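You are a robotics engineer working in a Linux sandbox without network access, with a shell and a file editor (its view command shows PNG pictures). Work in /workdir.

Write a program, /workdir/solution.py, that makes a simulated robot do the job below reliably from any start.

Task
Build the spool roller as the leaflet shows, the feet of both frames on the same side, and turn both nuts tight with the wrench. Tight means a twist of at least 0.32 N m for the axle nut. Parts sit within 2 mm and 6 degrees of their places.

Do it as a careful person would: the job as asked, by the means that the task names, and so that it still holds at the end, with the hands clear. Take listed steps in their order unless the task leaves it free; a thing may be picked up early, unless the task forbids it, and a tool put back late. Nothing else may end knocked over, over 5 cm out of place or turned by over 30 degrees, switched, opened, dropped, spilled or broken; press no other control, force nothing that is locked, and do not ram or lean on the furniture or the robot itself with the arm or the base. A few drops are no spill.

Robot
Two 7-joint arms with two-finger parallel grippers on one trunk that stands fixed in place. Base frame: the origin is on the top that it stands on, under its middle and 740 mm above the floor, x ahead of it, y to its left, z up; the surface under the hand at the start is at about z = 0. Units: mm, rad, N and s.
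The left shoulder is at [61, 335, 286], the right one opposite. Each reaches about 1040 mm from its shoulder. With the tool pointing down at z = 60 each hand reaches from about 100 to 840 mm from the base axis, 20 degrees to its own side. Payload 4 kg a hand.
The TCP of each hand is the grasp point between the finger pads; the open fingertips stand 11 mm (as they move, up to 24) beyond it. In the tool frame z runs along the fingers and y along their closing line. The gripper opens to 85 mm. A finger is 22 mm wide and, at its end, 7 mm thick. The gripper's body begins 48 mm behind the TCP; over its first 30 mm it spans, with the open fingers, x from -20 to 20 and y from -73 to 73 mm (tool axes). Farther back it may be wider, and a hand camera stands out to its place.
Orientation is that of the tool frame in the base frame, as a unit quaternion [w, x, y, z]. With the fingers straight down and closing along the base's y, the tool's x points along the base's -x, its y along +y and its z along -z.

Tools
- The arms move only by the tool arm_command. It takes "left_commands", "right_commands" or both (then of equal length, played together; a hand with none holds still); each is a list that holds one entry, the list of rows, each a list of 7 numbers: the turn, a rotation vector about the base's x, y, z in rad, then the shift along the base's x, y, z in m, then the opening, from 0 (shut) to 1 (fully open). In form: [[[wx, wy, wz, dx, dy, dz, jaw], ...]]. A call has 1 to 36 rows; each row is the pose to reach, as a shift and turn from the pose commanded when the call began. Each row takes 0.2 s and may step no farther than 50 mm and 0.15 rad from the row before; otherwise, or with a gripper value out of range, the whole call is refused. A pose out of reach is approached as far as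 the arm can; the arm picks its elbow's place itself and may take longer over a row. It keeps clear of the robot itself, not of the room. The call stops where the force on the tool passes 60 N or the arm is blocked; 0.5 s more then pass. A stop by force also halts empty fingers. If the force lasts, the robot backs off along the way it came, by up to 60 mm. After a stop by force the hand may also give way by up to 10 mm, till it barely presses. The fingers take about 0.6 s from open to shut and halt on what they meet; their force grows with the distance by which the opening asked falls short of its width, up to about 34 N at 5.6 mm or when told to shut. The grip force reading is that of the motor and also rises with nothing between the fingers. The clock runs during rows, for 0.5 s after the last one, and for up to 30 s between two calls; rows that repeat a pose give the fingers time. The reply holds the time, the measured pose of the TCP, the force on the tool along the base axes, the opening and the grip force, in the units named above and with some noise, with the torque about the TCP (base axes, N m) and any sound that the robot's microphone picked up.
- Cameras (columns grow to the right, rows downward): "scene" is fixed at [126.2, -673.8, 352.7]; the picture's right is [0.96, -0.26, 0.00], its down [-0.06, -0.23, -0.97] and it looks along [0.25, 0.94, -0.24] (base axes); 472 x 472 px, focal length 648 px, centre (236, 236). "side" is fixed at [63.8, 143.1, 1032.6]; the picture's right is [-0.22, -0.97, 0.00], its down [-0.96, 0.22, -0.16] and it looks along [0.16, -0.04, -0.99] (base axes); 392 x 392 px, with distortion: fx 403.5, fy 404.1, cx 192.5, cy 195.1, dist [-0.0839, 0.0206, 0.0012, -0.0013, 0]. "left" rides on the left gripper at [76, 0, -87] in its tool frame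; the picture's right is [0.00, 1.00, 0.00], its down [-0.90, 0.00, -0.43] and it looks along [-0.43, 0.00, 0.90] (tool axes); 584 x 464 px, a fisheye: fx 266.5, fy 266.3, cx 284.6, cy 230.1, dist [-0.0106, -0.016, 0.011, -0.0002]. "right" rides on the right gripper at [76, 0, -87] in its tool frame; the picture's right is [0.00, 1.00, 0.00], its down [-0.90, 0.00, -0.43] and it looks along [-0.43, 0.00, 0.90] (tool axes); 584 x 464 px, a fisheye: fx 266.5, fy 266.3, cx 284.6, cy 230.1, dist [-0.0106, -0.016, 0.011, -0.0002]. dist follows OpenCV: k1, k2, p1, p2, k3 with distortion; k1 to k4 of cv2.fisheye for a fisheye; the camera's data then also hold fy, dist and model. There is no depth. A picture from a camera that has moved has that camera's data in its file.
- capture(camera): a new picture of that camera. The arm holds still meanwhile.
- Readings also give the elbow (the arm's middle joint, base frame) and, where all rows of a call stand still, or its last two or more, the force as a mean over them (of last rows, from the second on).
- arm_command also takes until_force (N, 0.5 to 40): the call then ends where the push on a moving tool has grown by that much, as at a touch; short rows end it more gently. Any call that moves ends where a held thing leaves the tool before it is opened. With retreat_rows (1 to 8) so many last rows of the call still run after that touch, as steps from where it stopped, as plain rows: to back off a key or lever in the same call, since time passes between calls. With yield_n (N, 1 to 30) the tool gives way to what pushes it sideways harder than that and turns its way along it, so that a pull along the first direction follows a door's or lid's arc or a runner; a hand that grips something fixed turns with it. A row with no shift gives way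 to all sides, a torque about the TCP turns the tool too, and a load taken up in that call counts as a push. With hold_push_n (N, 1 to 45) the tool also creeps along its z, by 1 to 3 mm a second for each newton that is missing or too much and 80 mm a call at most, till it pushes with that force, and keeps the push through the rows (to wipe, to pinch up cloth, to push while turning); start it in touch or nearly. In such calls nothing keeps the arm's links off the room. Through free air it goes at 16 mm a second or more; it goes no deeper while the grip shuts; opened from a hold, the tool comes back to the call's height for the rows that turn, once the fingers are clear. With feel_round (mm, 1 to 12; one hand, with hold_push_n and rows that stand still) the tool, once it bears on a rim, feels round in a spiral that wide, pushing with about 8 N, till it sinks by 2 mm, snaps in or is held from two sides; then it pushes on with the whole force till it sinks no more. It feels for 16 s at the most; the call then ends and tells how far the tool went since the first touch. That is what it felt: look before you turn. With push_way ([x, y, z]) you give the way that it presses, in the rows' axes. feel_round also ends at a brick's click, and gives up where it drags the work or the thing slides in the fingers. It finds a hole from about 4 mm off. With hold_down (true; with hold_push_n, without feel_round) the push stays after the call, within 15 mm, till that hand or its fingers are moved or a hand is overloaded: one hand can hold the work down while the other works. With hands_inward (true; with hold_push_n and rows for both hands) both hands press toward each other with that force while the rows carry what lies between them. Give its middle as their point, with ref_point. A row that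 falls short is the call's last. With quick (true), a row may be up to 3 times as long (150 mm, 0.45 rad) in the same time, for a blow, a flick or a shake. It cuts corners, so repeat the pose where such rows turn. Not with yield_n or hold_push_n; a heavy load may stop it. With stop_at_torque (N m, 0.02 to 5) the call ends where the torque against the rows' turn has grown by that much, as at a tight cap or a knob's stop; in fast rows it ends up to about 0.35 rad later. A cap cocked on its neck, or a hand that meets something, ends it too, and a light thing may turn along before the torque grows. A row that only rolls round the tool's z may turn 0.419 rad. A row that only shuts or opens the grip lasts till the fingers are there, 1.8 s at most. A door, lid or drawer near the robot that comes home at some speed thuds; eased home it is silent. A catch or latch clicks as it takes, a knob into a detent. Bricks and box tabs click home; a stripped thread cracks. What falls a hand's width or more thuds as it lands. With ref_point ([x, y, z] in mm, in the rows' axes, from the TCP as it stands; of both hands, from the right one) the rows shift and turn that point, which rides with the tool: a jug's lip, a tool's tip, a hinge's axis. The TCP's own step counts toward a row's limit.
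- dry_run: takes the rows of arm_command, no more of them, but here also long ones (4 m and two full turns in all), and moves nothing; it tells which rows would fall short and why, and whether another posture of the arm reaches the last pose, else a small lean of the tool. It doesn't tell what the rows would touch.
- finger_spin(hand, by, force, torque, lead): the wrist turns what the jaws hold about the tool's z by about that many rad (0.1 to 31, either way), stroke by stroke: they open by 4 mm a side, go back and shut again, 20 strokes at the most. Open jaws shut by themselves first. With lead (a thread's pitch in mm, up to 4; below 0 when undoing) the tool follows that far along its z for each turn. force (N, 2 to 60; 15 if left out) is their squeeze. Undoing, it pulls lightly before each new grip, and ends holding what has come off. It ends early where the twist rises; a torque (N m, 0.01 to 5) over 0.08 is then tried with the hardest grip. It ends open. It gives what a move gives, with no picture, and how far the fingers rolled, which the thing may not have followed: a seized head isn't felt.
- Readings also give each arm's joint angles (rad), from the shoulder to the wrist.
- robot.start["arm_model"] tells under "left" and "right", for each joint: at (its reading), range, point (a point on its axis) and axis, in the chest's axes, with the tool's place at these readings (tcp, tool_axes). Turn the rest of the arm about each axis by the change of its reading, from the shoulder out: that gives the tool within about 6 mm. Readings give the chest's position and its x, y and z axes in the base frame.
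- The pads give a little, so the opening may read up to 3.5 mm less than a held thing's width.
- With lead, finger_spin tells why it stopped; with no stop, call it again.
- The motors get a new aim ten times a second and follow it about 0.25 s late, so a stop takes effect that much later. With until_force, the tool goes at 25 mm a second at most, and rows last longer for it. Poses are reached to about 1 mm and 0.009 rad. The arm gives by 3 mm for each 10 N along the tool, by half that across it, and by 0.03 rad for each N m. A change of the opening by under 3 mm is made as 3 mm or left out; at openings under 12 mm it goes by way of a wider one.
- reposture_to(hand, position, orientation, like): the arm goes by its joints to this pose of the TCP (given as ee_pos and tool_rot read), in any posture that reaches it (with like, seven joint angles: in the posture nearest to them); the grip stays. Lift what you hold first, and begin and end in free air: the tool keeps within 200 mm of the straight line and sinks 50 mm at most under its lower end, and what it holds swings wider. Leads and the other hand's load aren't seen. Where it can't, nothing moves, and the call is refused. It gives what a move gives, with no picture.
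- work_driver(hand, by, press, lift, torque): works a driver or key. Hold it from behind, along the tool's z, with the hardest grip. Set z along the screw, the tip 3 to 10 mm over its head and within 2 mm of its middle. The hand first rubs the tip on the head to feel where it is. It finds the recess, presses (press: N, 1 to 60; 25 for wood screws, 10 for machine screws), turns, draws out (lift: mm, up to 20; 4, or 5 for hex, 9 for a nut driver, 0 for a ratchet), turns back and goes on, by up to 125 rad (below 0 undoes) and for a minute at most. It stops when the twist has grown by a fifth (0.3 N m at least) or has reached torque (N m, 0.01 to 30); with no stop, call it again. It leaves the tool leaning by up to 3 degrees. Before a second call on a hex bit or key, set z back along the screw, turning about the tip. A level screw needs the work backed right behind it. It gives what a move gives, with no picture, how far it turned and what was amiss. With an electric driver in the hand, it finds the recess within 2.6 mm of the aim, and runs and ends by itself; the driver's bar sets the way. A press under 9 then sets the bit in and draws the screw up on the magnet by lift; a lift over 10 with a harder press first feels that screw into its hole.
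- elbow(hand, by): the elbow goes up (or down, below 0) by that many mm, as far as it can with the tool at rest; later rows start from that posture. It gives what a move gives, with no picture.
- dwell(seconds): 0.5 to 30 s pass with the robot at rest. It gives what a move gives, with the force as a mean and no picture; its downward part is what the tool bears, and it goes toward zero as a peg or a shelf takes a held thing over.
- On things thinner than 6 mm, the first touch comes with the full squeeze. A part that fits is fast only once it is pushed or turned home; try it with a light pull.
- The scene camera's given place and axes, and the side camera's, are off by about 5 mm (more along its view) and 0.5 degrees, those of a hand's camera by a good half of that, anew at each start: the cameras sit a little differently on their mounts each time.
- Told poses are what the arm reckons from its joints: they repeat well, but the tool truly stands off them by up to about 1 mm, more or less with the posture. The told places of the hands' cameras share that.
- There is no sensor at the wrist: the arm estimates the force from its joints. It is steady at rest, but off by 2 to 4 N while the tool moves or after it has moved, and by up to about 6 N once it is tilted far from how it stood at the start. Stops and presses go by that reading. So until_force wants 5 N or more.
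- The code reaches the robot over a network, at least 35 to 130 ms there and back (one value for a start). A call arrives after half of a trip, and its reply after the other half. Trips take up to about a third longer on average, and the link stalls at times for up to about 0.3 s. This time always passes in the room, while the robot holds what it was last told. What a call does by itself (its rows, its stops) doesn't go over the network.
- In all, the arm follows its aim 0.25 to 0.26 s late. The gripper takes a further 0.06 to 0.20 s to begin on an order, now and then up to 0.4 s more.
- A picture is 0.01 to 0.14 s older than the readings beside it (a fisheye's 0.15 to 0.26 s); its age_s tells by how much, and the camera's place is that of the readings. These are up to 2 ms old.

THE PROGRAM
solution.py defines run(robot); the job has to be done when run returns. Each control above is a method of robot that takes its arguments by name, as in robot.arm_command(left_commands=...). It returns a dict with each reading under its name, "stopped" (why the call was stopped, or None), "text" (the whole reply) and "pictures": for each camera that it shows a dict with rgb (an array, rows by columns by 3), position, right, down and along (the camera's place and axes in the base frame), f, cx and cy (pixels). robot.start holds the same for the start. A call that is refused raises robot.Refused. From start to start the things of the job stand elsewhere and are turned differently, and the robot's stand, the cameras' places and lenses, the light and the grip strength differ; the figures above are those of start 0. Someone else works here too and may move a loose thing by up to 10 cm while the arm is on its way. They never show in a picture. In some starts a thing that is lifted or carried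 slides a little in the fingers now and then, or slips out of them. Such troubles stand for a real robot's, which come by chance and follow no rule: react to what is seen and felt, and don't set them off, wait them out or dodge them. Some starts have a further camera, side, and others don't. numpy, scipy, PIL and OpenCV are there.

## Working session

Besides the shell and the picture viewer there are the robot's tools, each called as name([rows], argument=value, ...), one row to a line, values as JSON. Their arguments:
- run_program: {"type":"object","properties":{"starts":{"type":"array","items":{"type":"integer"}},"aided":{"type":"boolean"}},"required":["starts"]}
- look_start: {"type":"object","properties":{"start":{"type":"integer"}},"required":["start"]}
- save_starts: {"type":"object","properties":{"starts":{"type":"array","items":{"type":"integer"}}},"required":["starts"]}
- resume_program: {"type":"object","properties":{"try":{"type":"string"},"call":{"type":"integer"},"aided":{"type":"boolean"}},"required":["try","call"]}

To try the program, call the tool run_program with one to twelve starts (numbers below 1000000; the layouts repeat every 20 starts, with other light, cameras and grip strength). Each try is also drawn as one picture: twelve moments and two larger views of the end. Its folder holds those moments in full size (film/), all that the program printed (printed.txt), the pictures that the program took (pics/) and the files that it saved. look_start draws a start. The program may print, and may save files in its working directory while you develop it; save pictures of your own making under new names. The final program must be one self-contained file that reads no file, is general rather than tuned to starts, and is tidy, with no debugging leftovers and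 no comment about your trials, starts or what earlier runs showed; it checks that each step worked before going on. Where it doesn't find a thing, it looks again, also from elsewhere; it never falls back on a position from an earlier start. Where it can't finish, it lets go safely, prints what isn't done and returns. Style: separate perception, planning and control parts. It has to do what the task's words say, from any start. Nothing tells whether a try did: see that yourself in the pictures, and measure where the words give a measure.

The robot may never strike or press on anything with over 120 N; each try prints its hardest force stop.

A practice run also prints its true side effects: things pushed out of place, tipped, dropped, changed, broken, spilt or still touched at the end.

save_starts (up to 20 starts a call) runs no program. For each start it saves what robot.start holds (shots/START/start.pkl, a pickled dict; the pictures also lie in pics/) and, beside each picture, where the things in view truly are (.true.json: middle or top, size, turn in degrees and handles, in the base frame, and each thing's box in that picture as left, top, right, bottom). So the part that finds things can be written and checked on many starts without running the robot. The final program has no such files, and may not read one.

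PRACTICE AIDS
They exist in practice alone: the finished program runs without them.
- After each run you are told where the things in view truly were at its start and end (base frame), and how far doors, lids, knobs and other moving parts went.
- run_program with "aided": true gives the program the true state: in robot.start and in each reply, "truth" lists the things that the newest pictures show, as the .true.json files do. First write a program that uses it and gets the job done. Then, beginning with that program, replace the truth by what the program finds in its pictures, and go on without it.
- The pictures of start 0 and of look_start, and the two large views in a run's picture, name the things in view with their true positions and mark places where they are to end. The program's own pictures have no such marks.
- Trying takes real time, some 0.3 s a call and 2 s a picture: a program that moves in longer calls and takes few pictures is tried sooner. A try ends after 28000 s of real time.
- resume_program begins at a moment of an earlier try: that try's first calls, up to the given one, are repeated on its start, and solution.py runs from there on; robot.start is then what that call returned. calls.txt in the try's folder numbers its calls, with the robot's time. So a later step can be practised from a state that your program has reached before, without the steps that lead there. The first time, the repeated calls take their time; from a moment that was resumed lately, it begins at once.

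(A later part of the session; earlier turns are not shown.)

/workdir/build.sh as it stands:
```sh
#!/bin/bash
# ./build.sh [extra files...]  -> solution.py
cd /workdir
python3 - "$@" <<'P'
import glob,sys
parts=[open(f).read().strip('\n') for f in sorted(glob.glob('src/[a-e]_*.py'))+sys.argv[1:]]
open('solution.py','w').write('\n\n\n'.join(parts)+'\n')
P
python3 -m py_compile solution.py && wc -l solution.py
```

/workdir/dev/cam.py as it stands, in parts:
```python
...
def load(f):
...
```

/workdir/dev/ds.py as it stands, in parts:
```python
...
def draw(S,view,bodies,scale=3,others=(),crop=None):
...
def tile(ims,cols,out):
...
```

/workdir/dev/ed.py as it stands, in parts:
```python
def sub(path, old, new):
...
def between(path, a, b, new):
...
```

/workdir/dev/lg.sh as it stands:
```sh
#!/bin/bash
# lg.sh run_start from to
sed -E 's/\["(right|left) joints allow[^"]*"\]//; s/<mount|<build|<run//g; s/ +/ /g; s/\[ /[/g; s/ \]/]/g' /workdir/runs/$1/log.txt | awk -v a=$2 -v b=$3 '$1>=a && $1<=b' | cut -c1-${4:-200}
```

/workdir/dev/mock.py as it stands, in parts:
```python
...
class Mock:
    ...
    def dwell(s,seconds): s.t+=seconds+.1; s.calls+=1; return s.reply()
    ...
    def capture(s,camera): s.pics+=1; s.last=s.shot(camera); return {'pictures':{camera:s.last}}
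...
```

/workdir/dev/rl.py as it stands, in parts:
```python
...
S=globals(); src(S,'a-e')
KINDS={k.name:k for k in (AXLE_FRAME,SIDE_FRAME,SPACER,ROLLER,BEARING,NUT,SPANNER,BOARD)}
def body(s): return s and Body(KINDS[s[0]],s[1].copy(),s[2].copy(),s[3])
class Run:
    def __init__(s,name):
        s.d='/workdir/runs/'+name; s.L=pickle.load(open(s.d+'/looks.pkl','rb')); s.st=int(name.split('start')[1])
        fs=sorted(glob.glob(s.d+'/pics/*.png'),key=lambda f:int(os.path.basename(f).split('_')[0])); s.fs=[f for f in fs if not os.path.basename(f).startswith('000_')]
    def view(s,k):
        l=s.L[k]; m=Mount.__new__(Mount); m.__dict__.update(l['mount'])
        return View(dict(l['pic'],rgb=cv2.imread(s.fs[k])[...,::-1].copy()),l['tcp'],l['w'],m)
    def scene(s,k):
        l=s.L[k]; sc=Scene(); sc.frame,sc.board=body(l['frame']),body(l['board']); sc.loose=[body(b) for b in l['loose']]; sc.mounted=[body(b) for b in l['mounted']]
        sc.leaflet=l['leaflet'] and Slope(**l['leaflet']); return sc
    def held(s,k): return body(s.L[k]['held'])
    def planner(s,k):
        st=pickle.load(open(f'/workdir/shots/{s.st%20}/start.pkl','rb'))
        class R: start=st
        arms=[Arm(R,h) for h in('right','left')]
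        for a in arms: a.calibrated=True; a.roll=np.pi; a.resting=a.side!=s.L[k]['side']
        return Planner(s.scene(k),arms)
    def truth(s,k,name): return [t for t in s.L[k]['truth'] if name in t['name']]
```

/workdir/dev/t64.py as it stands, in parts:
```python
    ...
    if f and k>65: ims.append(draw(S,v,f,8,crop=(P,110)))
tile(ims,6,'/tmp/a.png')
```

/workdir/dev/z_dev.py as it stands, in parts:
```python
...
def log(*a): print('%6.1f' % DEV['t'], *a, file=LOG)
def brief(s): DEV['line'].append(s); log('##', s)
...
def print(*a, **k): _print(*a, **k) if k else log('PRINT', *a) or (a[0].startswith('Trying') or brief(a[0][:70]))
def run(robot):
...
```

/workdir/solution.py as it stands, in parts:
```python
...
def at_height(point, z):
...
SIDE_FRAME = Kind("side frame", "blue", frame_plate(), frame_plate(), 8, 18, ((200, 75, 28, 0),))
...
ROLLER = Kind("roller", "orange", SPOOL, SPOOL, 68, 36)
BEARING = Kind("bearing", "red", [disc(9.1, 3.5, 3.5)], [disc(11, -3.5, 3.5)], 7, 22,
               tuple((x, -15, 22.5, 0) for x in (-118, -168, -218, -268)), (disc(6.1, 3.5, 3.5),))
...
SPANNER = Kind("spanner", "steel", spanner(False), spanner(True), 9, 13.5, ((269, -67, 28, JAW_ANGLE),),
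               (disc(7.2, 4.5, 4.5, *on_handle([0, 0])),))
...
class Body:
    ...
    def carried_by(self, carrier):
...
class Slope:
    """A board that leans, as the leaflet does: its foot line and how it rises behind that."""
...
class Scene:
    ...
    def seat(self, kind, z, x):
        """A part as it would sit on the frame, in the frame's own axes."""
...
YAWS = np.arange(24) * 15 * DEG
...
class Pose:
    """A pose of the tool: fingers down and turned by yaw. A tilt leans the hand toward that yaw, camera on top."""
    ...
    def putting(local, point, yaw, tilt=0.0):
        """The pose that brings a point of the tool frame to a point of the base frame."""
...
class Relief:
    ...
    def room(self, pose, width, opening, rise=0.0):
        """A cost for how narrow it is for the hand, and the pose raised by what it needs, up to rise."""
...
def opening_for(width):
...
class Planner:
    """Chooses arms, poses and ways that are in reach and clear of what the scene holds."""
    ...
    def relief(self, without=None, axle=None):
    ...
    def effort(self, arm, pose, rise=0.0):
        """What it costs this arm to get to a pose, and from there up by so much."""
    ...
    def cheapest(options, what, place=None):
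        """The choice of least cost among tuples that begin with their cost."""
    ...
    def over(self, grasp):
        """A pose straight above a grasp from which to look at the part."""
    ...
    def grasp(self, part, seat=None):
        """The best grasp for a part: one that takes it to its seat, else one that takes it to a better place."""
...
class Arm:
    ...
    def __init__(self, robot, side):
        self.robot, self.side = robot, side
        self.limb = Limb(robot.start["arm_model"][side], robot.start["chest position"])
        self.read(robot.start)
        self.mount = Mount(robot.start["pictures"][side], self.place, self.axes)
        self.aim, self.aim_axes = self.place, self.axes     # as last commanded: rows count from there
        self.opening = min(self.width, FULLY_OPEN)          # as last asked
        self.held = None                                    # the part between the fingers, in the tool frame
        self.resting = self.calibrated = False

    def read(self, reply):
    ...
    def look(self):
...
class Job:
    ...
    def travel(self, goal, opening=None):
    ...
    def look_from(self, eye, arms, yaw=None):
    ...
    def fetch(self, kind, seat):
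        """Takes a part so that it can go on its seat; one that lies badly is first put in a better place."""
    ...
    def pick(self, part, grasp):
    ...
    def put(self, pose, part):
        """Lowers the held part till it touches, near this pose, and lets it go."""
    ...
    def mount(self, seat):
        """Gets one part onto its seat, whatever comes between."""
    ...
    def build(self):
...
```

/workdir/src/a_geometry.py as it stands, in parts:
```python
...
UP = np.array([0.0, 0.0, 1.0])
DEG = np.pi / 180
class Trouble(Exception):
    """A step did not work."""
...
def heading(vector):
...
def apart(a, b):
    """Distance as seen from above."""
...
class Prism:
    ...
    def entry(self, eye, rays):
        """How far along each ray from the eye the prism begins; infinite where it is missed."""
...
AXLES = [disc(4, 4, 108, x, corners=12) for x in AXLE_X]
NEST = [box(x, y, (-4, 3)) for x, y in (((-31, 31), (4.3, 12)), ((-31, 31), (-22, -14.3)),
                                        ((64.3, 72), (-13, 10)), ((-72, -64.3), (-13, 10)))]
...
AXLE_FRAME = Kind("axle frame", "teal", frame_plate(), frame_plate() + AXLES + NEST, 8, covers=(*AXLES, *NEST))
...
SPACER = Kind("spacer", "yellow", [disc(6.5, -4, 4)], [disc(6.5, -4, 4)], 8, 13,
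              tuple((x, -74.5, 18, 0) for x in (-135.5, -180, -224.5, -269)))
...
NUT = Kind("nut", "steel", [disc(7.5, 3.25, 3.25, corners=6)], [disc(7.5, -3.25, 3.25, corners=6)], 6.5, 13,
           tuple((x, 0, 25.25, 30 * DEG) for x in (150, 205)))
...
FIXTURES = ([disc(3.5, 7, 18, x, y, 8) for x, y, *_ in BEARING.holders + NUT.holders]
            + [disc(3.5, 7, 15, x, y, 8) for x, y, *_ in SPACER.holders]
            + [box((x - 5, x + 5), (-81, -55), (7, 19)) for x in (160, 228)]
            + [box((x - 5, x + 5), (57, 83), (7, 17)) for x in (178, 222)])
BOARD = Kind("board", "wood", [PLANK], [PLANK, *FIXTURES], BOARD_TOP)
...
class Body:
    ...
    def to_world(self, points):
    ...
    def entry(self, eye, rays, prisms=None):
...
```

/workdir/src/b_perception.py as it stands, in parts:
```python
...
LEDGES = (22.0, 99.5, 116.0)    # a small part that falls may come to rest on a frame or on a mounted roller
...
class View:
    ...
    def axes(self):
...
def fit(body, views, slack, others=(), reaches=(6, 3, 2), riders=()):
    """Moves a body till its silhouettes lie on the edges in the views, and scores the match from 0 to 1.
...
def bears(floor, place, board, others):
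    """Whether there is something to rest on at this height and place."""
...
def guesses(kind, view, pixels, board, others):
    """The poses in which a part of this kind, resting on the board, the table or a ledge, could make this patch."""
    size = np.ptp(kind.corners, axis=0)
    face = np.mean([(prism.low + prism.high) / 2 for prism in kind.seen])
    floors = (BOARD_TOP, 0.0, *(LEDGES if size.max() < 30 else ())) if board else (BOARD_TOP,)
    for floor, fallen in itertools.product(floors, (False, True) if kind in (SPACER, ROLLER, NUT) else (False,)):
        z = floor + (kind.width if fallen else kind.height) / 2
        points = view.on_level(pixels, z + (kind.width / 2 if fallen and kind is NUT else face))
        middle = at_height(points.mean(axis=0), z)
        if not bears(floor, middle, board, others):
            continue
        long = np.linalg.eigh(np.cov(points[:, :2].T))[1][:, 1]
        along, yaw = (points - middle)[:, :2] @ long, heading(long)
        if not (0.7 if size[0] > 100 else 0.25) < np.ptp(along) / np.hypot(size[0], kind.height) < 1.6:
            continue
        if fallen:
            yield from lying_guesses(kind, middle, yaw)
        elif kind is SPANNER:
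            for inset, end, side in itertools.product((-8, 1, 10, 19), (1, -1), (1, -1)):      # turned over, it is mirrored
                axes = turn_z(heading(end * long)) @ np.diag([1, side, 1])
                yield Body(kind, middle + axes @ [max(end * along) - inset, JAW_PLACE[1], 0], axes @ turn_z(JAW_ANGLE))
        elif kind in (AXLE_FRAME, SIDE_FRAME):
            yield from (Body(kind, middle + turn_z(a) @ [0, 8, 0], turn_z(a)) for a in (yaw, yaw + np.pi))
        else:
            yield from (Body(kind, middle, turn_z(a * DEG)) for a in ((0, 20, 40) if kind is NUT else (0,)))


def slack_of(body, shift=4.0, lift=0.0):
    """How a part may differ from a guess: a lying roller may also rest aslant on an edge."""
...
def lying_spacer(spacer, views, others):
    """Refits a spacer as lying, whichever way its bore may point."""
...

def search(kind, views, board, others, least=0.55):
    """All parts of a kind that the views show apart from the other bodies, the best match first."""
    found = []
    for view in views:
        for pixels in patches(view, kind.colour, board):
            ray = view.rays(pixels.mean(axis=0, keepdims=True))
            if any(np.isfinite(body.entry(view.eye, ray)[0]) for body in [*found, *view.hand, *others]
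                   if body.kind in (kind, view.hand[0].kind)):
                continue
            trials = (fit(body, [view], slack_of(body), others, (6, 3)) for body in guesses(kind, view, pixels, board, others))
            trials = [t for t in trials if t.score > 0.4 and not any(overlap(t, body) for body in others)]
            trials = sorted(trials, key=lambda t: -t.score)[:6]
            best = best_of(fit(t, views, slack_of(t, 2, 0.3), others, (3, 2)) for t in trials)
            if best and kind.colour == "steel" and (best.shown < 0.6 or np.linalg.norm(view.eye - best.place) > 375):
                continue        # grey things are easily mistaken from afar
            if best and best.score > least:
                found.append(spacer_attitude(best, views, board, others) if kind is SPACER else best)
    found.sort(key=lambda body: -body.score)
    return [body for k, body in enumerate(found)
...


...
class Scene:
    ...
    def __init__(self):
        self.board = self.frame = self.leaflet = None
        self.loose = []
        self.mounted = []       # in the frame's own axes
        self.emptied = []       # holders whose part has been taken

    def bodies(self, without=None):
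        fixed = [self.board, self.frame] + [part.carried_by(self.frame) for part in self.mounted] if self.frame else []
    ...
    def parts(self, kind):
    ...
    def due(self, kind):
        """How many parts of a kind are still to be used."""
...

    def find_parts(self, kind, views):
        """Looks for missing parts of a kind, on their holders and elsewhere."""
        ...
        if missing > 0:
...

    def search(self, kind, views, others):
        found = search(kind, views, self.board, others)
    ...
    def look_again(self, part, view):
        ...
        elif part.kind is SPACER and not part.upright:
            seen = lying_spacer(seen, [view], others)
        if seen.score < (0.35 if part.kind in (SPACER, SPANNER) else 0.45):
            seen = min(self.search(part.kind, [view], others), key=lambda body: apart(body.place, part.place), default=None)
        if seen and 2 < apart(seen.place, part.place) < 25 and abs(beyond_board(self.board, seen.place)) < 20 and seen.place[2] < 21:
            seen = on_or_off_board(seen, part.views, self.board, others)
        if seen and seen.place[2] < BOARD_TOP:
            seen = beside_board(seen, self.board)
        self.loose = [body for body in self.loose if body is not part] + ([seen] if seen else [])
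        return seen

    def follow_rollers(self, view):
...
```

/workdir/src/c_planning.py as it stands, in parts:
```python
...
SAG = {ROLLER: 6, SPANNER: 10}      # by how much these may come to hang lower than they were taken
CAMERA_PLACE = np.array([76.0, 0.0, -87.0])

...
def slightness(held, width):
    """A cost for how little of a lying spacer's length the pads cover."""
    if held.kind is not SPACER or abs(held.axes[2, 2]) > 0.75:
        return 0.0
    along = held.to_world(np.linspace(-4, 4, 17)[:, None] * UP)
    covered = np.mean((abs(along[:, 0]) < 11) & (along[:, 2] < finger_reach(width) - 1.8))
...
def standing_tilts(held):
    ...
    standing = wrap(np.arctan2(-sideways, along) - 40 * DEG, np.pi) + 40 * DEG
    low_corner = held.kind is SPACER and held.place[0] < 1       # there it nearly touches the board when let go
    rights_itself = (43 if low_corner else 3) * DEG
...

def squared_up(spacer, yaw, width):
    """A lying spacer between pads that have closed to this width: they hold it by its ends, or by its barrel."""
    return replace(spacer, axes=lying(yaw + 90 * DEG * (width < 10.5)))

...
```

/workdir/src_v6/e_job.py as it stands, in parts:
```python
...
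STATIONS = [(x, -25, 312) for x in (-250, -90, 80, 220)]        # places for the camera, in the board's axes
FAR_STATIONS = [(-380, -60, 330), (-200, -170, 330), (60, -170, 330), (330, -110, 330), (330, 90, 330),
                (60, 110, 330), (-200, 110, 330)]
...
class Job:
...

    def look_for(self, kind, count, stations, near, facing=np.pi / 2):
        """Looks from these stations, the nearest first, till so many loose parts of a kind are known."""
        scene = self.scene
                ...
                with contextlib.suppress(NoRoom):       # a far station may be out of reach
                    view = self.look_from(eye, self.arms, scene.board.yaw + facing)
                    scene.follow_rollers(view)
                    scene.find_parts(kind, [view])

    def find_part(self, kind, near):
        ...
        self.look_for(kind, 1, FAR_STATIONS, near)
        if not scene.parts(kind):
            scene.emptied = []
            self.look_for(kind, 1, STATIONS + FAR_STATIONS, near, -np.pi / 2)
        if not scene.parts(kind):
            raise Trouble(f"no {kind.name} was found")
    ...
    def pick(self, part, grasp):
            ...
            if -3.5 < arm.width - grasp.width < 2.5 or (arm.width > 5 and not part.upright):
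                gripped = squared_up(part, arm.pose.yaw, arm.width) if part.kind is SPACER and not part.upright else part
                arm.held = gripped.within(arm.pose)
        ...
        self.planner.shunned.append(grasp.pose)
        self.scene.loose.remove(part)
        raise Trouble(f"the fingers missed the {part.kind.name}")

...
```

```bash
cd /workdir/dev && cat > e63.py <<'E'
from ed import *
sub('b','''def search(kind, views, board, others, least=0.55):''','''def look_alikes(kind, body):
    """Those prisms of a known body that may be taken for a part of this kind, or hide one."""
    if body.kind is kind or body.kind.name == "fingers":
        return body.kind.solid
    return {BOARD: FIXTURES, AXLE_FRAME: AXLES + NEST}.get(body.kind, []) if kind is NUT else []


def search(kind, views, board, others, least=0.55):''')
sub('b','''            if any(np.isfinite(body.entry(view.eye, ray)[0]) for body in [*found, *view.hand, *others]
                   if body.kind in (kind, view.hand[0].kind)):
''','''            if any(np.isfinite(body.entry(view.eye, ray, look_alikes(kind, body))[0])
                   for body in [*found, *view.hand, *others] if look_alikes(kind, body)):
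''')
E
python3 e63.py; cat > t65.py <<'E'
from rl import *
def show(name,ks,tag=''):
    R=Run(name)
    for k in ks(R):
        v=R.view(k); sc=R.scene(k)
        if sc.frame is None: continue
        nuts=[b.place.round(0) for b in sc.loose if b.kind is NUT]
        sc.loose=[b for b in sc.loose if b.kind is not NUT or b.place[2]>22]
        f=sc.search(NUT,[v],sc.bodies())
        if f or tag: print(name[-3:],k,R.L[k]['why'][:18],nuts if tag else '',[(b.place.round(1),'up' if b.upright else 'edge%.0f'%(heading(b.axes[:,2])/DEG%180),round(float(b.score),2)) for b in f],flush=True)
if sys.argv[1]=='a':
    for n,t0,t1 in (('017_start188',756,775),('017_start195',589,640),('017_start198',715,742),('017_start199',820,935)):
        show(n,lambda R:[k for k,l in enumerate(R.L) if t0<l['t']<t1],'x')
    for n in ('017_start191','017_start195'):
        show(n,lambda R:[k for k,l in enumerate(R.L) if any(b[0]=='nut' and b[1][2]<22 for b in l['loose']) and 'take' in l['why']],'x')
else:
    for st in range(176,200):
        show('01%d_start%d'%(6+(st>187),st),lambda R:[k for k,l in enumerate(R.L) if ('look_from' in l['why'] or 'take' in l['why']) and k>6 and l['t']<560 and (k%3==0 or 'look_from' in l['why'])])
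E
python3 t65.py a > /tmp/a.txt & python3 t65.py b > /tmp/b.txt; wait; cat /tmp/a.txt; echo; cat /tmp/b.txt | cut -c1-200
```

```text
188 47 look_from<look_for [] [(array([ 262.9, -106.9,   17.3]), 'up', 0.88)]
188 48 take<fetch<attempt [array([ 263., -107.,   17.])] [(array([ 262.6, -106.9,   17.3]), 'up', 0.92)]
195 46 look_from<look_for [array([745., -44.,  25.])] [(array([391.3,  -0.5,  17.3]), 'up', 0.77)]
195 47 take<fetch<attempt [array([745., -44.,  25.]), array([391.,  -0.,  17.])] [(array([391.4,  -0.6,  17.3]), 'up', 0.87)]
195 48 hover<thread_on<at [array([745., -44.,  25.])] []
198 45 look_from<look_for [] []
198 46 look_from<look_for [] []
198 47 look_from<look_for [] [(array([ 340.5, -153.7,   17.3]), 'up', 0.84)]
198 48 take<fetch<attempt [array([ 340., -154.,   17.])] [(array([ 340.8, -153.6,   17.3]), 'up', 0.97)]
199 53 look_from<look_for [] [(array([ 373.6, -147.5,   20.5]), 'edge44', 0.9)]
199 54 look_from<look_for [] []
199 55 look_from<look_for [] [(array([ 373.8, -147.3,   20.5]), 'edge40', 0.85)]
199 56 look_from<look_for [] []
199 57 look_from<look_for [] [(array([ 374.1, -146.9,   20.5]), 'edge37', 0.89)]
199 58 look_from<look_for [] []
199 59 look_from<look_for [] [(array([ 373.6, -147.3,   20.5]), 'edge41', 0.83)]
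199 60 look_from<look_for [] []
199 61 look_from<look_for [] [(array([ 375. , -146.6,   20.5]), 'edge8', 0.89)]
199 62 look_from<look_for [] []
199 63 look_from<look_for [] []
199 64 look_from<look_for [] [(array([ 373.8, -147.3,   20.5]), 'edge19', 0.8)]
199 65 look_from<look_for [] [(array([ 374.1, -148. ,   20.5]), 'edge44', 0.95)]
199 66 take<fetch<attempt [array([ 376., -147.,   17.])] [(array([ 374.4, -146.9,   20.5]), 'edge28', 0.88)]
199 67 look_from<look_for [] [(array([ 374. , -147.2,   20.5]), 'edge41', 0.79)]
199 68 look_from<look_for [] [(array([ 373.9, -147.3,   20.5]), 'edge39', 0.9)]
199 69 look_from<look_for [] []
199 70 look_from<look_for [] []
199 71 look_from<look_for [] [(array([ 374.8, -146.2,   20.5]), 'edge170', 0.89)]
199 72 look_from<look_for [] [(array([ 374.3, -147.6,   20.5]), 'edge48', 0.89)]
199 73 look_from<look_for [] [(array([ 374. , -147.5,   20.5]), 'edge43', 0.96)]
199 74 take<fetch<attempt [array([ 376., -147.,   17.])] [(array([ 374. , -147.7,   20.5]), 'edge29', 0.71)]
191 44 take<fetch<attempt [array([745., -45.,  25.]), array([396.,   6.,  17.])] []
191 47 take<fetch<attempt [array([396.,   6.,  17.])] [(array([396.4,   6.1,  17.3]), 'up', 0.64)]
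195 47 take<fetch<attempt [array([745., -44.,  25.]), array([391.,  -0.,  17.])] [(array([391.4,  -0.6,  17.3]), 'up', 0.87)]
195 50 take<fetch<attempt [array([395.,   6.,  17.])] [(array([395.2,   6.3,  17.3]), 'up', 0.58)]

176 28 look_from<calibrat  [(array([240.8, 213.4,  20.5]), 'edge55', 0.72)]
183 36 take<fetch<attempt  [(array([151.6,  72.1,  20.5]), 'edge0', 0.57), (array([240.4,  14.5, 106. ]), 'edge140', 0.56)]
183 41 look_from<inspect<  [(array([236.5, 116.5, 106. ]), 'edge163', 0.66)]
184 47 look_from<calibrat  [(array([292.2, 164.8,  20.5]), 'edge143', 0.75), (array([292. ,  73.2,  17.2]), 'up', 0.72), (array([292.6, 117.3,  20.5]), 'edge156', 0.6)]
184 48 look_from<calibrat  [(array([291.8,  59.5,  20.5]), 'edge82', 0.77)]
184 49 look_from<calibrat  [(array([ 253. , -320.3,   20.5]), 'edge3', 0.84)]
184 54 take<fetch<attempt  [(array([ 279.8, -164.1,   20.5]), 'edge107', 0.72)]
185 40 look_from<inspect<  [(array([288.5, -31.7, 106. ]), 'edge30', 0.58)]
185 41 look_from<look_for  [(array([307.8, -28. , 106. ]), 'edge135', 0.74)]
185 42 look_from<look_for  [(array([296.1, -41.5, 106. ]), 'edge176', 0.62)]
186 28 look_from<calibrat  [(array([242.8,  17.8,  20.5]), 'edge45', 0.72)]
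195 42 look_from<inspect<  [(array([608.9, -70.6,  28.5]), 'edge17', 0.69)]
198 39 take<fetch<attempt  [(array([293.8, -59.3,  28.5]), 'edge28', 0.58)]
199 33 look_from<inspect<  [(array([271.9, 118.7,  17.2]), 'up', 0.82)]
199 35 look_from<look_for  [(array([271.6, 118.2,  17.2]), 'up', 0.83)]
```

```bash
cd /workdir/dev && cat > e64.py <<'E'
from ed import *
sub('b','''        if not bears(floor, middle, board, others):
            continue
''','''        if not bears(floor, middle, board, others) or (fallen and kind is NUT and floor in LEDGES):
            continue
''')
sub('b','''        self.emptied = []       # holders whose part has been taken
''','''        self.emptied = []       # holders whose part has been taken
        self.doubted = []       # places where a part seemed to be, and then was not
''')
between('b','    def find_parts(self, kind, views):','    def search(self, kind','''    def find_parts(self, kind, views, patience=0):
        """Looks for missing parts of a kind, on their holders and elsewhere; with patience, also where it was in vain before."""
        def worth_a_try(part):
            return sum(apart(part.place, place) < 6 for place in self.doubted) <= patience

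        for holder in kind.holders:
            guess = self.holder(kind, holder)
            if (patience or holder not in self.emptied) and all(apart(guess.place, part.place) > 8 for part in self.parts(kind)):
                part = fit(guess, views, slack_of(guess, 2), self.bodies(), (3, 2))
                self.loose += [part] if part.score > 0.45 and apart(part.place, guess.place) < 4 and worth_a_try(part) else []
        missing = self.due(kind) - len(self.parts(kind))
        if missing > 0:
            self.loose += list(filter(worth_a_try, self.search(kind, views, self.bodies())))[:missing]

    def give_up(self, part):
        self.loose.remove(part)
        self.doubted.append(part.place)

''')
sub('b','''            seen = lying_spacer(seen, [view], others)
''','''            seen = lying_spacer(seen, [view], others)
        elif part.kind is NUT:      # from afar it is not plain whether it lies flat or stands on edge
            seen = next((nut for nut in self.search(NUT, [view], others)
                         if apart(nut.place, seen.place) < 8 and nut.upright != seen.upright), seen)
''')
sub('b','''        self.loose = [body for body in self.loose if body is not part] + ([seen] if seen else [])
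        return seen
''','''        if seen:
            self.loose[self.loose.index(part)] = seen
        else:
            self.give_up(part)
        return seen
''')
sub('e','''        self.scene.loose.remove(part)
        raise Trouble(f"the fingers missed''','''        self.scene.give_up(part)
        raise Trouble(f"the fingers missed''')
sub('e','''    def look_for(self, kind, count, stations, near, facing=np.pi / 2):
        """Looks from these stations, the nearest first, till so many loose parts of a kind are known."""''','''    def look_for(self, kind, count, stations, near, again=False):
        """Looks from these stations, the nearest first, till so many loose parts of a kind are known.

        When it looks again, it does so from the other side and with more patience."""''')
sub('e','scene.board.yaw + facing)','scene.board.yaw + (-90 if again else 90) * DEG)')
sub('e','scene.find_parts(kind, [view])','scene.find_parts(kind, [view], 2 * again)')
sub('e','''        if not scene.parts(kind):
            scene.emptied = []
            self.look_for(kind, 1, STATIONS + FAR_STATIONS, near, -np.pi / 2)
''','''        self.look_for(kind, 1, STATIONS + FAR_STATIONS, near, again=True)
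''')
sub('e','if part.kind is SPACER and not part.upright else part','if part.kind in SMALL and not part.upright else part')
sub('c','''CAMERA_PLACE = np''','''SMALL = (SPACER, NUT)               # short enough to fall on their faces when they are let go aslant
CAMERA_PLACE = np''')
sub('c','''    """A cost for how little of a lying spacer's length the pads cover."""
    if held.kind is not SPACER or abs(held.axes[2, 2]) > 0.75:
        return 0.0
    along = held.to_world(np.linspace(-4, 4, 17)[:, None] * UP)''','''    """A cost for how little of a small lying part's length the pads cover."""
    if held.kind not in SMALL or abs(held.axes[2, 2]) > 0.75:
        return 0.0
    along = held.to_world(np.linspace(-0.5, 0.5, 17)[:, None] * held.kind.height * UP)''')
sub('c','low_corner = held.kind is SPACER and','low_corner = held.kind in SMALL and')
sub('c','''def squared_up(spacer, yaw, width):
    """A lying spacer between pads that have closed to this width: they hold it by its ends, or by its barrel."""
    return replace(spacer,''','''def squared_up(part, yaw, width):
    """A small lying part between pads that have closed to this width: they hold it by its ends, or across its bore."""
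    return replace(part,''')
E
python3 e64.py; cd ..; grep -n "" runs/017_start199/calls.txt | awk -F'[: ]+' '{print}' | sed -n '1,3p'; grep -n -E " (79[5-9]|80[0-9]|81[0-9]|82[0-9])\.[0-9]" runs/017_start199/calls.txt | cut -c1-150
```

```text
1:1 5.2 s arm_command
2:2 6.1 s arm_command
3:3 7.3 s arm_command
395:395 795.4 s arm_command
396:396 798.5 s arm_command
397:397 799.5 s arm_command
398:398 800.4 s arm_command
399:399 804.1 s arm_command
400:400 805.1 s dwell
401:401 805.2 s capture
402:402 806.7 s arm_command
403:403 810.6 s arm_command
404:404 811.6 s arm_command
405:405 813.0 s arm_command
406:406 816.4 s arm_command
407:407 817.9 s arm_command
408:408 818.8 s arm_command
409:409 820.8 s arm_command
410:410 823.9 s arm_command
411:411 824.9 s arm_command
412:412 825.9 s arm_command
413:413 829.6 s arm_command
```

```bash
cd /workdir && cat > dev/mkres.py <<'E'
"""mkres.py RUN look_index scenario.py -> builds solution.py that restores the job's state and runs scenario(job)"""
import pickle,sys,base64,subprocess,numpy as np
name,k,scen=sys.argv[1],int(sys.argv[2]),sys.argv[3]
L=pickle.load(open(f'/workdir/runs/{name}/looks.pkl','rb')); st=int(name.split('start')[1])
s0=pickle.load(open(f'/workdir/shots/{st%20}/start.pkl','rb'))
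def plain(x):
    if isinstance(x,np.ndarray): return 'np.array(%r)'%x.tolist()
    if isinstance(x,np.generic): return repr(x.item())
    if isinstance(x,dict): return '{'+','.join('%r:%s'%(a,plain(b)) for a,b in x.items())+'}'
    if isinstance(x,(list,tuple)): return '['+','.join(map(plain,x))+']'
    return repr(x)
l=L[k]; S={q:l[q] for q in('frame','board','loose','mounted','leaflet','side')}
S['mounts']={m['side']:m['mount'] for m in L[:k+1]}; S['arm_model']=s0['arm_model']; S['chest']=s0['chest position']
open('/workdir/dev/z_res.py','w').write('STATE='+plain(S)+'''
KINDS={k.name:k for k in (AXLE_FRAME,SIDE_FRAME,SPACER,ROLLER,BEARING,NUT,SPANNER,BOARD)}
def _body(s): return s and Body(KINDS[s[0]],s[1].copy(),s[2].copy(),s[3])
class Proxy:
    def __init__(s,r):
        s.r=r; s.start=dict(r.dwell(seconds=0.5)); s.start['pictures']={h:r.capture(camera=h)['pictures'][h] for h in('right','left')}
        s.start['arm_model']=STATE['arm_model']; s.start['chest position']=STATE['chest']
    def __getattr__(s,n): return getattr(s.r,n)
def _run(robot):
    job=Job(Proxy(robot)); sc=job.scene
    sc.frame,sc.board=_body(STATE['frame']),_body(STATE['board']); sc.loose=[_body(b) for b in STATE['loose']]; sc.mounted=[_body(b) for b in STATE['mounted']]
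    sc.leaflet=STATE['leaflet'] and Slope(**STATE['leaflet'])
    sc.emptied=[h for k in (BEARING,NUT,SPACER,SIDE_FRAME,SPANNER) for h in k.holders if all(apart(sc.holder(k,h).place,b.place)>5 for b in sc.parts(k))]
    for a in job.arms:
        a.resting=a.side!=STATE['side']
        if a.side==STATE['side']: job.arm=a
        if a.side in STATE['mounts']: a.mount.__dict__.update(STATE['mounts'][a.side]); a.calibrated=True
    scenario(job)
'''+open(scen).read())
print(subprocess.run('./build.sh dev/z_dev.py dev/z_res.py',shell=True,cwd='/workdir',capture_output=True,text=True).stdout)
E
cat > dev/s1.py <<'E'
def survey_pics(job, at, tag):
    log('PICS', tag, at)
    for eye in sorted(map(job.station, STATIONS + FAR_STATIONS), key=lambda e: apart(e, at))[:4]:
        with contextlib.suppress(NoRoom): job.look_from(eye, [job.arm], job.scene.board.yaw + np.pi / 2)
def place_at(job, point):
    arm = job.arm
    opts = []
    for yaw in YAWS:
        pose = Pose.putting(arm.held.place, point, yaw)
        opts.append((job.planner.effort(arm, pose, 100) + job.planner.relief().room(pose, 13, 23, 3)[0], pose))
    pose = Planner.cheapest(opts, 'put')[0]
    part = arm.held.carried_by(pose)
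    job.put(pose, part); return part
def scenario(job):
    sc = job.scene; seat = sc.seat(NUT, 119.25, 50)
    job.fetch(NUT, seat); brief('GOT')
    part = place_at(job, at_height(sc.frame.to_world([15, -5, 0]), 119.25))
    survey_pics(job, part.place, 'frame')
    g = job.planner.grasp(part); job.travel(job.planner.over(g), opening_for(13)); job.arm.look(); job.pick(part, g)
    part = place_at(job, at_height(sc.board.to_world([120, -135, 0]), 3.25))
    survey_pics(job, part.place, 'table')
    g = job.planner.grasp(part); job.travel(job.planner.over(g), opening_for(13)); job.arm.look(); job.pick(part, g)
    part = place_at(job, at_height(sc.board.to_world([200, 135, 0]), 3.25))
    survey_pics(job, part.place, 'table')
    g = job.planner.grasp(part); job.travel(job.planner.over(g), opening_for(13)); job.arm.look()
E
python3 dev/mkres.py 017_start199 53 dev/s1.py; python3 - <<'E'
import pickle
L=pickle.load(open('/workdir/runs/017_start199/looks.pkl','rb'));l=L[53];print([(b[0],b[1].round()) for b in l['loose']+l['mounted']][::-1][:4],[(b[0]) for b in l['loose']])
E
```

```text
2322 solution.py

[('nut', array([-50.,   0., 101.])), ('side frame', array([ 0.,  0., 94.])), ('spacer', array([50.,  0., 86.])), ('spacer', array([-50.,   0.,  86.]))] ['spanner']
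```

resume_program(try="017_start199", call=412, aided=true)

```text
start 199: the program ran to its end; ended at 921 s after 52 calls; force stops 0; side effects: sr nut2 is still touched; picture: runs/018_start199/film.png
truly, at the start (base frame, mm): axle spacer middle [185.0, 249.0, 4.0], turned 171.0 degrees; axle spacer middle [259.0, 134.0, 18.0], turned 87.0 degrees; skate bearing middle [290.0, 278.0, 23.0], turned -90.0 degrees; skate bearing middle [290.0, 228.0, 23.0], turned -90.0 degrees; flanged roller middle [411.0, 93.0, 48.0], turned 0.0 degrees; axle spacer middle [206.0, -6.0, 18.0], turned 40.0 degrees; axle spacer middle [190.0, 99.0, 6.0], turned -90.0 degrees; skate bearing middle [290.0, 178.0, 23.0], turned -90.0 degrees; skate bearing middle [290.0, 128.0, 23.0], turned -90.0 degrees; flanged roller middle [408.0, 191.0, 48.0], turned 175.0 degrees; side frame middle [371.0, -190.0, 28.0], turned -90.0 degrees; axle nut middle [305.0, -140.0, 25.0], turned -90.0 degrees; axle nut middle [305.0, -195.0, 25.0], turned -90.0 degrees; roller leaflet middle [554.0, 7.0, 133.0], turned -89.0 degrees; axle frame middle [296.0, 10.0, 70.0], turned -90.0 degrees; roller kit board middle [305.0, 10.0, 13.0], turned -90.0 degrees
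truly, at the end (base frame, mm): axle spacer middle [306.0, -40.0, 104.0], turned 157.0 degrees; axle spacer middle [305.0, 60.0, 26.0], turned 95.0 degrees; skate bearing middle [306.0, -40.0, 96.0], turned -119.0 degrees; skate bearing middle [305.0, 60.0, 96.0], turned 94.0 degrees; flanged roller middle [305.0, 60.0, 65.0], turned 0.0 degrees; axle spacer middle [306.0, -40.0, 26.0], turned 30.0 degrees; axle spacer middle [305.0, 60.0, 104.0], turned -104.0 degrees; skate bearing middle [306.0, -40.0, 33.0], turned -120.0 degrees; skate bearing middle [305.0, 60.0, 33.0], turned -90.0 degrees; flanged roller middle [306.0, -40.0, 65.0], turned 176.0 degrees; side frame middle [296.0, 10.0, 112.0], turned -90.0 degrees; axle nut middle [305.0, 60.0, 120.0], turned 65.0 degrees; axle nut middle [300.0, -4.0, 135.0], turned 120.0 degrees; axle frame middle [296.0, 10.0, 70.0], turned -90.0 degrees; roller kit board middle [305.0, 10.0, 13.0], turned -90.0 degrees; spanner middle [237.0, -185.0, 28.0], turned -90.0 degrees
|rnut* MOVED(27) |rnut GOT |rnut Traceback (most recent call last):
  File "solution.py", line 2274, in run
    try: _run(robot)
         ~~~~^^^^^^^
  File "solution.py", line 2297, in _run
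    scenario(job)
    ~~~~~~~~^^^^^
  File "solution.py", line 2317, in scenario
    part = place_at(job, at_height(sc.board.to_world([120, -135, 0]), 3.25))
  File "solution.py", line 2308, in place_at
    pose = Planner.cheapest(opts, 'put')[0]
           ~~~~~~~~~~~~~~~~^^^^^^^^^^^^^
  File "solution.py", line 1193, in cheapest
    raise NoRoom(what, place)
<run_path>.NoRoom: found no way to put
 t=921 wall=197
```

```bash
cd /workdir && dev/lg.sh 018_start199 0 2000 170 | sed -E 's/ d \[.*\] w / w /' | head -75; cd dev; cat > t66.py <<'E'
from rl import *
R=Run('018_start199'); R.fs=R.fs[-len(R.L):]; ims=[]
for k,l in enumerate(R.L):
    v=R.view(k); T=[t for t in R.truth(k,'nut') if apart(t['centre'],[305,60])>3]
    if T:
        P=np.array(T[0]['centre'],float); im=draw(S,v,[],4,crop=(P,140)); cv2.putText(im,'%d d%.0f t%s'%(k,np.linalg.norm(v.eye-P),T[0]['tilt']),(3,15),0,.5,(255,255,255),1); ims.append(im); print(k,T[0])
tile(ims,5,'/tmp/a.png')
E
python3 t66.py
```

```text
 826.9 r run<<module> [306. -38.9 164.2] y-75.0 t0.0 r227 w 22.7 q 0.6 0.4 -0.3 W2527
 826.9 l run<<module> [332.7 523.9 519.9] y-144.8 t0.0 r174 w 85.1 q -0.0 0.1 0.7 W2527
 830.8 r travel<look_from<look_for<fetch [356.9 -68.4 225.4] y-0.1 t-0.0 r305 w 85.1 q 0.3 0.4 -0.6 W2532
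 831.8 r look_from<look_for<fetch<scenario [356.8 -68.5 225.3] y-0.1 t-0.0 r305 w 85.1 q 0.3 0.4 -0.6 W2532
 831.8 look 0
 838.2 r travel<take<fetch<scenario [379.2 -139.9 119.6] y-126.9 t0.1 r200 w 23.7 q 0.5 0.4 -0.1 W2541
 839.3 r take<fetch<scenario [379.3 -139.8 120.] y-126.9 t0.1 r200 w 23.7 q 0.5 0.4 -0.1 W2542
 839.3 look 1
 839.3 look_again nut [374.29 -147.02 20.5] lying s0.84 truth-est [-1.29 0.02 0.5] tilt 90 moved 0.3
 839.3 ## |rnut*
 839.3 grasp Pose(place=array([380.77, -138.75, 39.88]), yaw=np.float64(-2.2358500838927053), tilt=np.float64(0.0)) [-10.5 -0. 19.38] 11.310024146280004
 841.6 r go<pick<take<fetch [381.3 -138.7 119.9] y-127.9 t0.1 r199 w 23.7 q 0.5 0.4 -0.1 W2546
 845.7 r touch<pick<take<fetch [380.8 -139. 40.4] y-127.9 t0.1 r198 w 23.7 q 0.5 0.6 -0.0 W2550
 846.7 r nudge<grip<pick<take [381. -138.9 40.4] y-127.9 t0.1 r198 w 15.7 q 0.5 0.6 -0.0 W2557
 848.0 r go<rise<pick<take [380.9 -138.6 56.8] y-127.9 t0.2 r198 w 15.7 q 0.5 0.6 -0.1 W2562
 853.5 r travel<put<lay_down<fetch [358.9 243.6 120.2] y-75.2 t61.9 r265 w 14.7 q 0.1 1.3 -1.1 W2571
 858.0 r touch<put<lay_down<fetch [360.2 244.1 39.] y-74.8 t62.1 r269 w 7.2 q 0.1 1.5 -1.1 W2583
 859.0 r nudge<grip<release<put [359.1 243.4 37.] y-74.8 t61.8 r269 w 16.0 q 0.1 1.5 -1.1 W2587
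 860.5 r go<rise<put<lay_down [359.3 243.6 81.9] y-74.8 t61.8 r266 w 16.0 q 0.1 1.4 -1.1 W2589
 862.5 r travel<take<fetch<scenario [359.2 243.6 167.1] y-74.8 t61.8 r259 w 16.0 q 0.1 1.2 -1.1 W2591
 866.2 r travel<take<fetch<scenario [356.4 255.5 121.] y-45.0 t-0.1 r242 w 22.7 q 1.0 1.0 -0.4 W2595
 867.3 r take<fetch<scenario [355.7 255.7 120.1] y-45.0 t-0.1 r242 w 22.7 q 1.0 1.0 -0.4 W2596
 867.3 look 2
 867.3 look_again nut [345.22 231.25 17.27] up s0.92 truth-est [-1.22 -1.25 -0.27] tilt 0 moved 27.0
 867.3 ## MOVED(27)
 869.7 r travel<take<fetch<scenario [355.2 255.9 164.3] y-45.0 t-0.1 r243 w 22.7 q 1.0 1.0 -0.4 W2601
 872.3 r travel<take<fetch<scenario [345.5 231.4 120.2] y-79.7 t0.1 r209 w 22.7 q 1.0 0.9 -0.3 W2603
 873.3 r take<fetch<scenario [345.4 231.2 120.] y-79.7 t0.1 r209 w 22.7 q 1.0 0.9 -0.3 W2604
 873.3 look 3
 873.3 look_again nut [345.2 231.08 17.27] up s0.88 truth-est [-1.2 -1.08 -0.27] tilt 0 moved 0.2
 873.3 ## |rnut
 873.3 grasp Pose(place=array([345.2 , 231.08, 39.69]), yaw=np.float64(4.898621697374438), tilt=np.float64(0.0)) [0. 0. 22.42] 0.25980842469151477
 874.9 r go<pick<take<fetch [345.3 231.2 120.] y-79.7 t0.1 r209 w 22.7 q 1.0 0.9 -0.3 W2607
 879.1 r touch<pick<take<fetch [345.4 231.3 38.9] y-79.1 t0.0 r209 w 22.7 q 1.0 1.0 -0.3 W2611
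 880.2 r nudge<grip<pick<take [345.5 231.3 39.5] y-79.1 t0.0 r209 w 12.8 q 1.0 1.0 -0.3 W2619
 881.6 r go<rise<pick<take [345.1 230.7 55.4] y-79.1 t0.0 r209 w 12.8 q 1.0 1.0 -0.3 W2630
 881.6 ## GOT
 887.8 r travel<put<place_at<scenario [300.9 -3.6 223.2] y-90.2 t-0.3 r209 w 12.8 q 0.7 0.3 -0.3 W2644
 892.4 r touch<put<place_at<scenario [301.4 -3. 141.4] y-90.1 t0.1 r206 w 12.8 q 0.7 0.5 -0.3 W2657
 893.8 r nudge<grip<release<put [301.3 -3.1 141.4] y-90.1 t0.2 r206 w 22.1 q 0.7 0.5 -0.3 W2670
 895.3 r go<rise<put<place_at [300.9 -3.5 186.3] y-90.1 t0.2 r208 w 22.4 q 0.7 0.4 -0.3 W2672
 895.3 PICS frame [300.82 -3.73 119.25]
 899.3 r travel<look_from<survey_pics<scenario [356.8 -68.6 225.3] y-0.1 t-0.3 r302 w 85.1 q 0.2 0.4 -0.7 W2676
 900.4 r look_from<survey_pics<scenario [356.8 -68.7 225.1] y-0.1 t-0.3 r302 w 85.1 q 0.2 0.4 -0.7 W2677
 900.4 look 4
 902.8 r travel<look_from<survey_pics<scenario [356.4 101.6 224.8] y-0.1 t-0.2 r287 w 85.1 q 0.6 0.7 -0.6 W2681
 903.8 r look_from<survey_pics<scenario [356.4 101.5 224.8] y-0.2 t-0.2 r287 w 85.1 q 0.6 0.7 -0.6 W2682
 903.8 look 5
 906.3 r travel<look_from<survey_pics<scenario [492. -49. 243.2] y0.0 t0.2 r311 w 85.1 q 0.2 0.6 -0.6 W2686
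 907.3 r look_from<survey_pics<scenario [491.9 -48.8 243.] y0.0 t0.2 r311 w 85.1 q 0.2 0.6 -0.6 W2687
 907.3 look 6
 910.3 r travel<look_from<survey_pics<scenario [212.2 -48.7 242.5] y0.0 t0.2 r289 w 85.1 q 0.4 0.2 -0.8 W2691
 911.4 r look_from<survey_pics<scenario [212.3 -48.6 242.5] y0.0 t0.2 r289 w 85.1 q 0.4 0.2 -0.8 W2693
 911.4 look 7
 913.9 r travel<scenario<<module> [300.6 -4.1 186.] y-29.9 t-0.1 r260 w 22.7 q 0.5 0.4 -0.6 W2696
 914.9 r scenario<<module> [300.5 -4.1 186.2] y-29.9 t-0.1 r260 w 22.7 q 0.5 0.4 -0.6 W2698
 914.9 look 8
 914.9 ## |rnut
 914.9 grasp Pose(place=array([300.82, -3.73, 141.64]), yaw=np.float64(5.756049902114039), tilt=np.float64(0.0)) [0. 0. 22.39] 0.27144301842119983
 916.0 r go<pick<scenario [300.7 -3. 186.2] y-29.9 t-0.1 r260 w 22.7 q 0.5 0.4 -0.6 W2699
 918.7 r touch<pick<scenario [301.2 -3.7 141.8] y-30.4 t-0.1 r257 w 22.7 q 0.5 0.5 -0.6 W2702
 919.6 r nudge<grip<pick<scenario [301.2 -3.8 141.9] y-30.4 t-0.1 r257 w 12.8 q 0.5 0.5 -0.6 W2709
 921.0 r go<rise<pick<scenario [300.4 -3.5 158.1] y-30.4 t-0.1 r258 w 12.8 q 0.5 0.5 -0.6 W2718
 921.0 ## Traceback (most recent call last):
0 {'name': 'axle nut', 'centre': [373.0, -147.0, 21.0], 'size': [13.0, 15.0, 6.0], 'yaw': 123.0, 'tilt': 90, 'foot_top_z': [11.0, 30.0]}
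1 {'name': 'axle nut', 'centre': [373.0, -147.0, 21.0], 'size': [13.0, 15.0, 6.0], 'yaw': 123.0, 'tilt': 90, 'foot_top_z': [11.0, 30.0]}
2 {'name': 'axle nut', 'centre': [344.0, 230.0, 17.0], 'size': [13.0, 15.0, 6.0], 'yaw': 130.0, 'tilt': 0, 'foot_top_z': [14.0, 20.0]}
3 {'name': 'axle nut', 'centre': [344.0, 230.0, 17.0], 'size': [13.0, 15.0, 6.0], 'yaw': 130.0, 'tilt': 0, 'foot_top_z': [14.0, 20.0]}
4 {'name': 'axle nut', 'centre': [301.0, -4.0, 119.0], 'size': [13.0, 15.0, 6.0], 'yaw': 120.0, 'tilt': 3, 'foot_top_z': [115.0, 123.0]}
5 {'name': 'axle nut', 'centre': [301.0, -4.0, 119.0], 'size': [13.0, 15.0, 6.0], 'yaw': 120.0, 'tilt': 3, 'foot_top_z': [115.0, 123.0]}
6 {'name': 'axle nut', 'centre': [301.0, -4.0, 119.0], 'size': [13.0, 15.0, 6.0], 'yaw': 120.0, 'tilt': 3, 'foot_top_z': [115.0, 123.0]}
7 {'name': 'axle nut', 'centre': [301.0, -4.0, 119.0], 'size': [13.0, 15.0, 6.0], 'yaw': 120.0, 'tilt': 3, 'foot_top_z': [115.0, 123.0]}
8 {'name': 'axle nut', 'centre': [301.0, -4.0, 119.0], 'size': [13.0, 15.0, 6.0], 'yaw': 120.0, 'tilt': 3, 'foot_top_z': [115.0, 123.0]}
```

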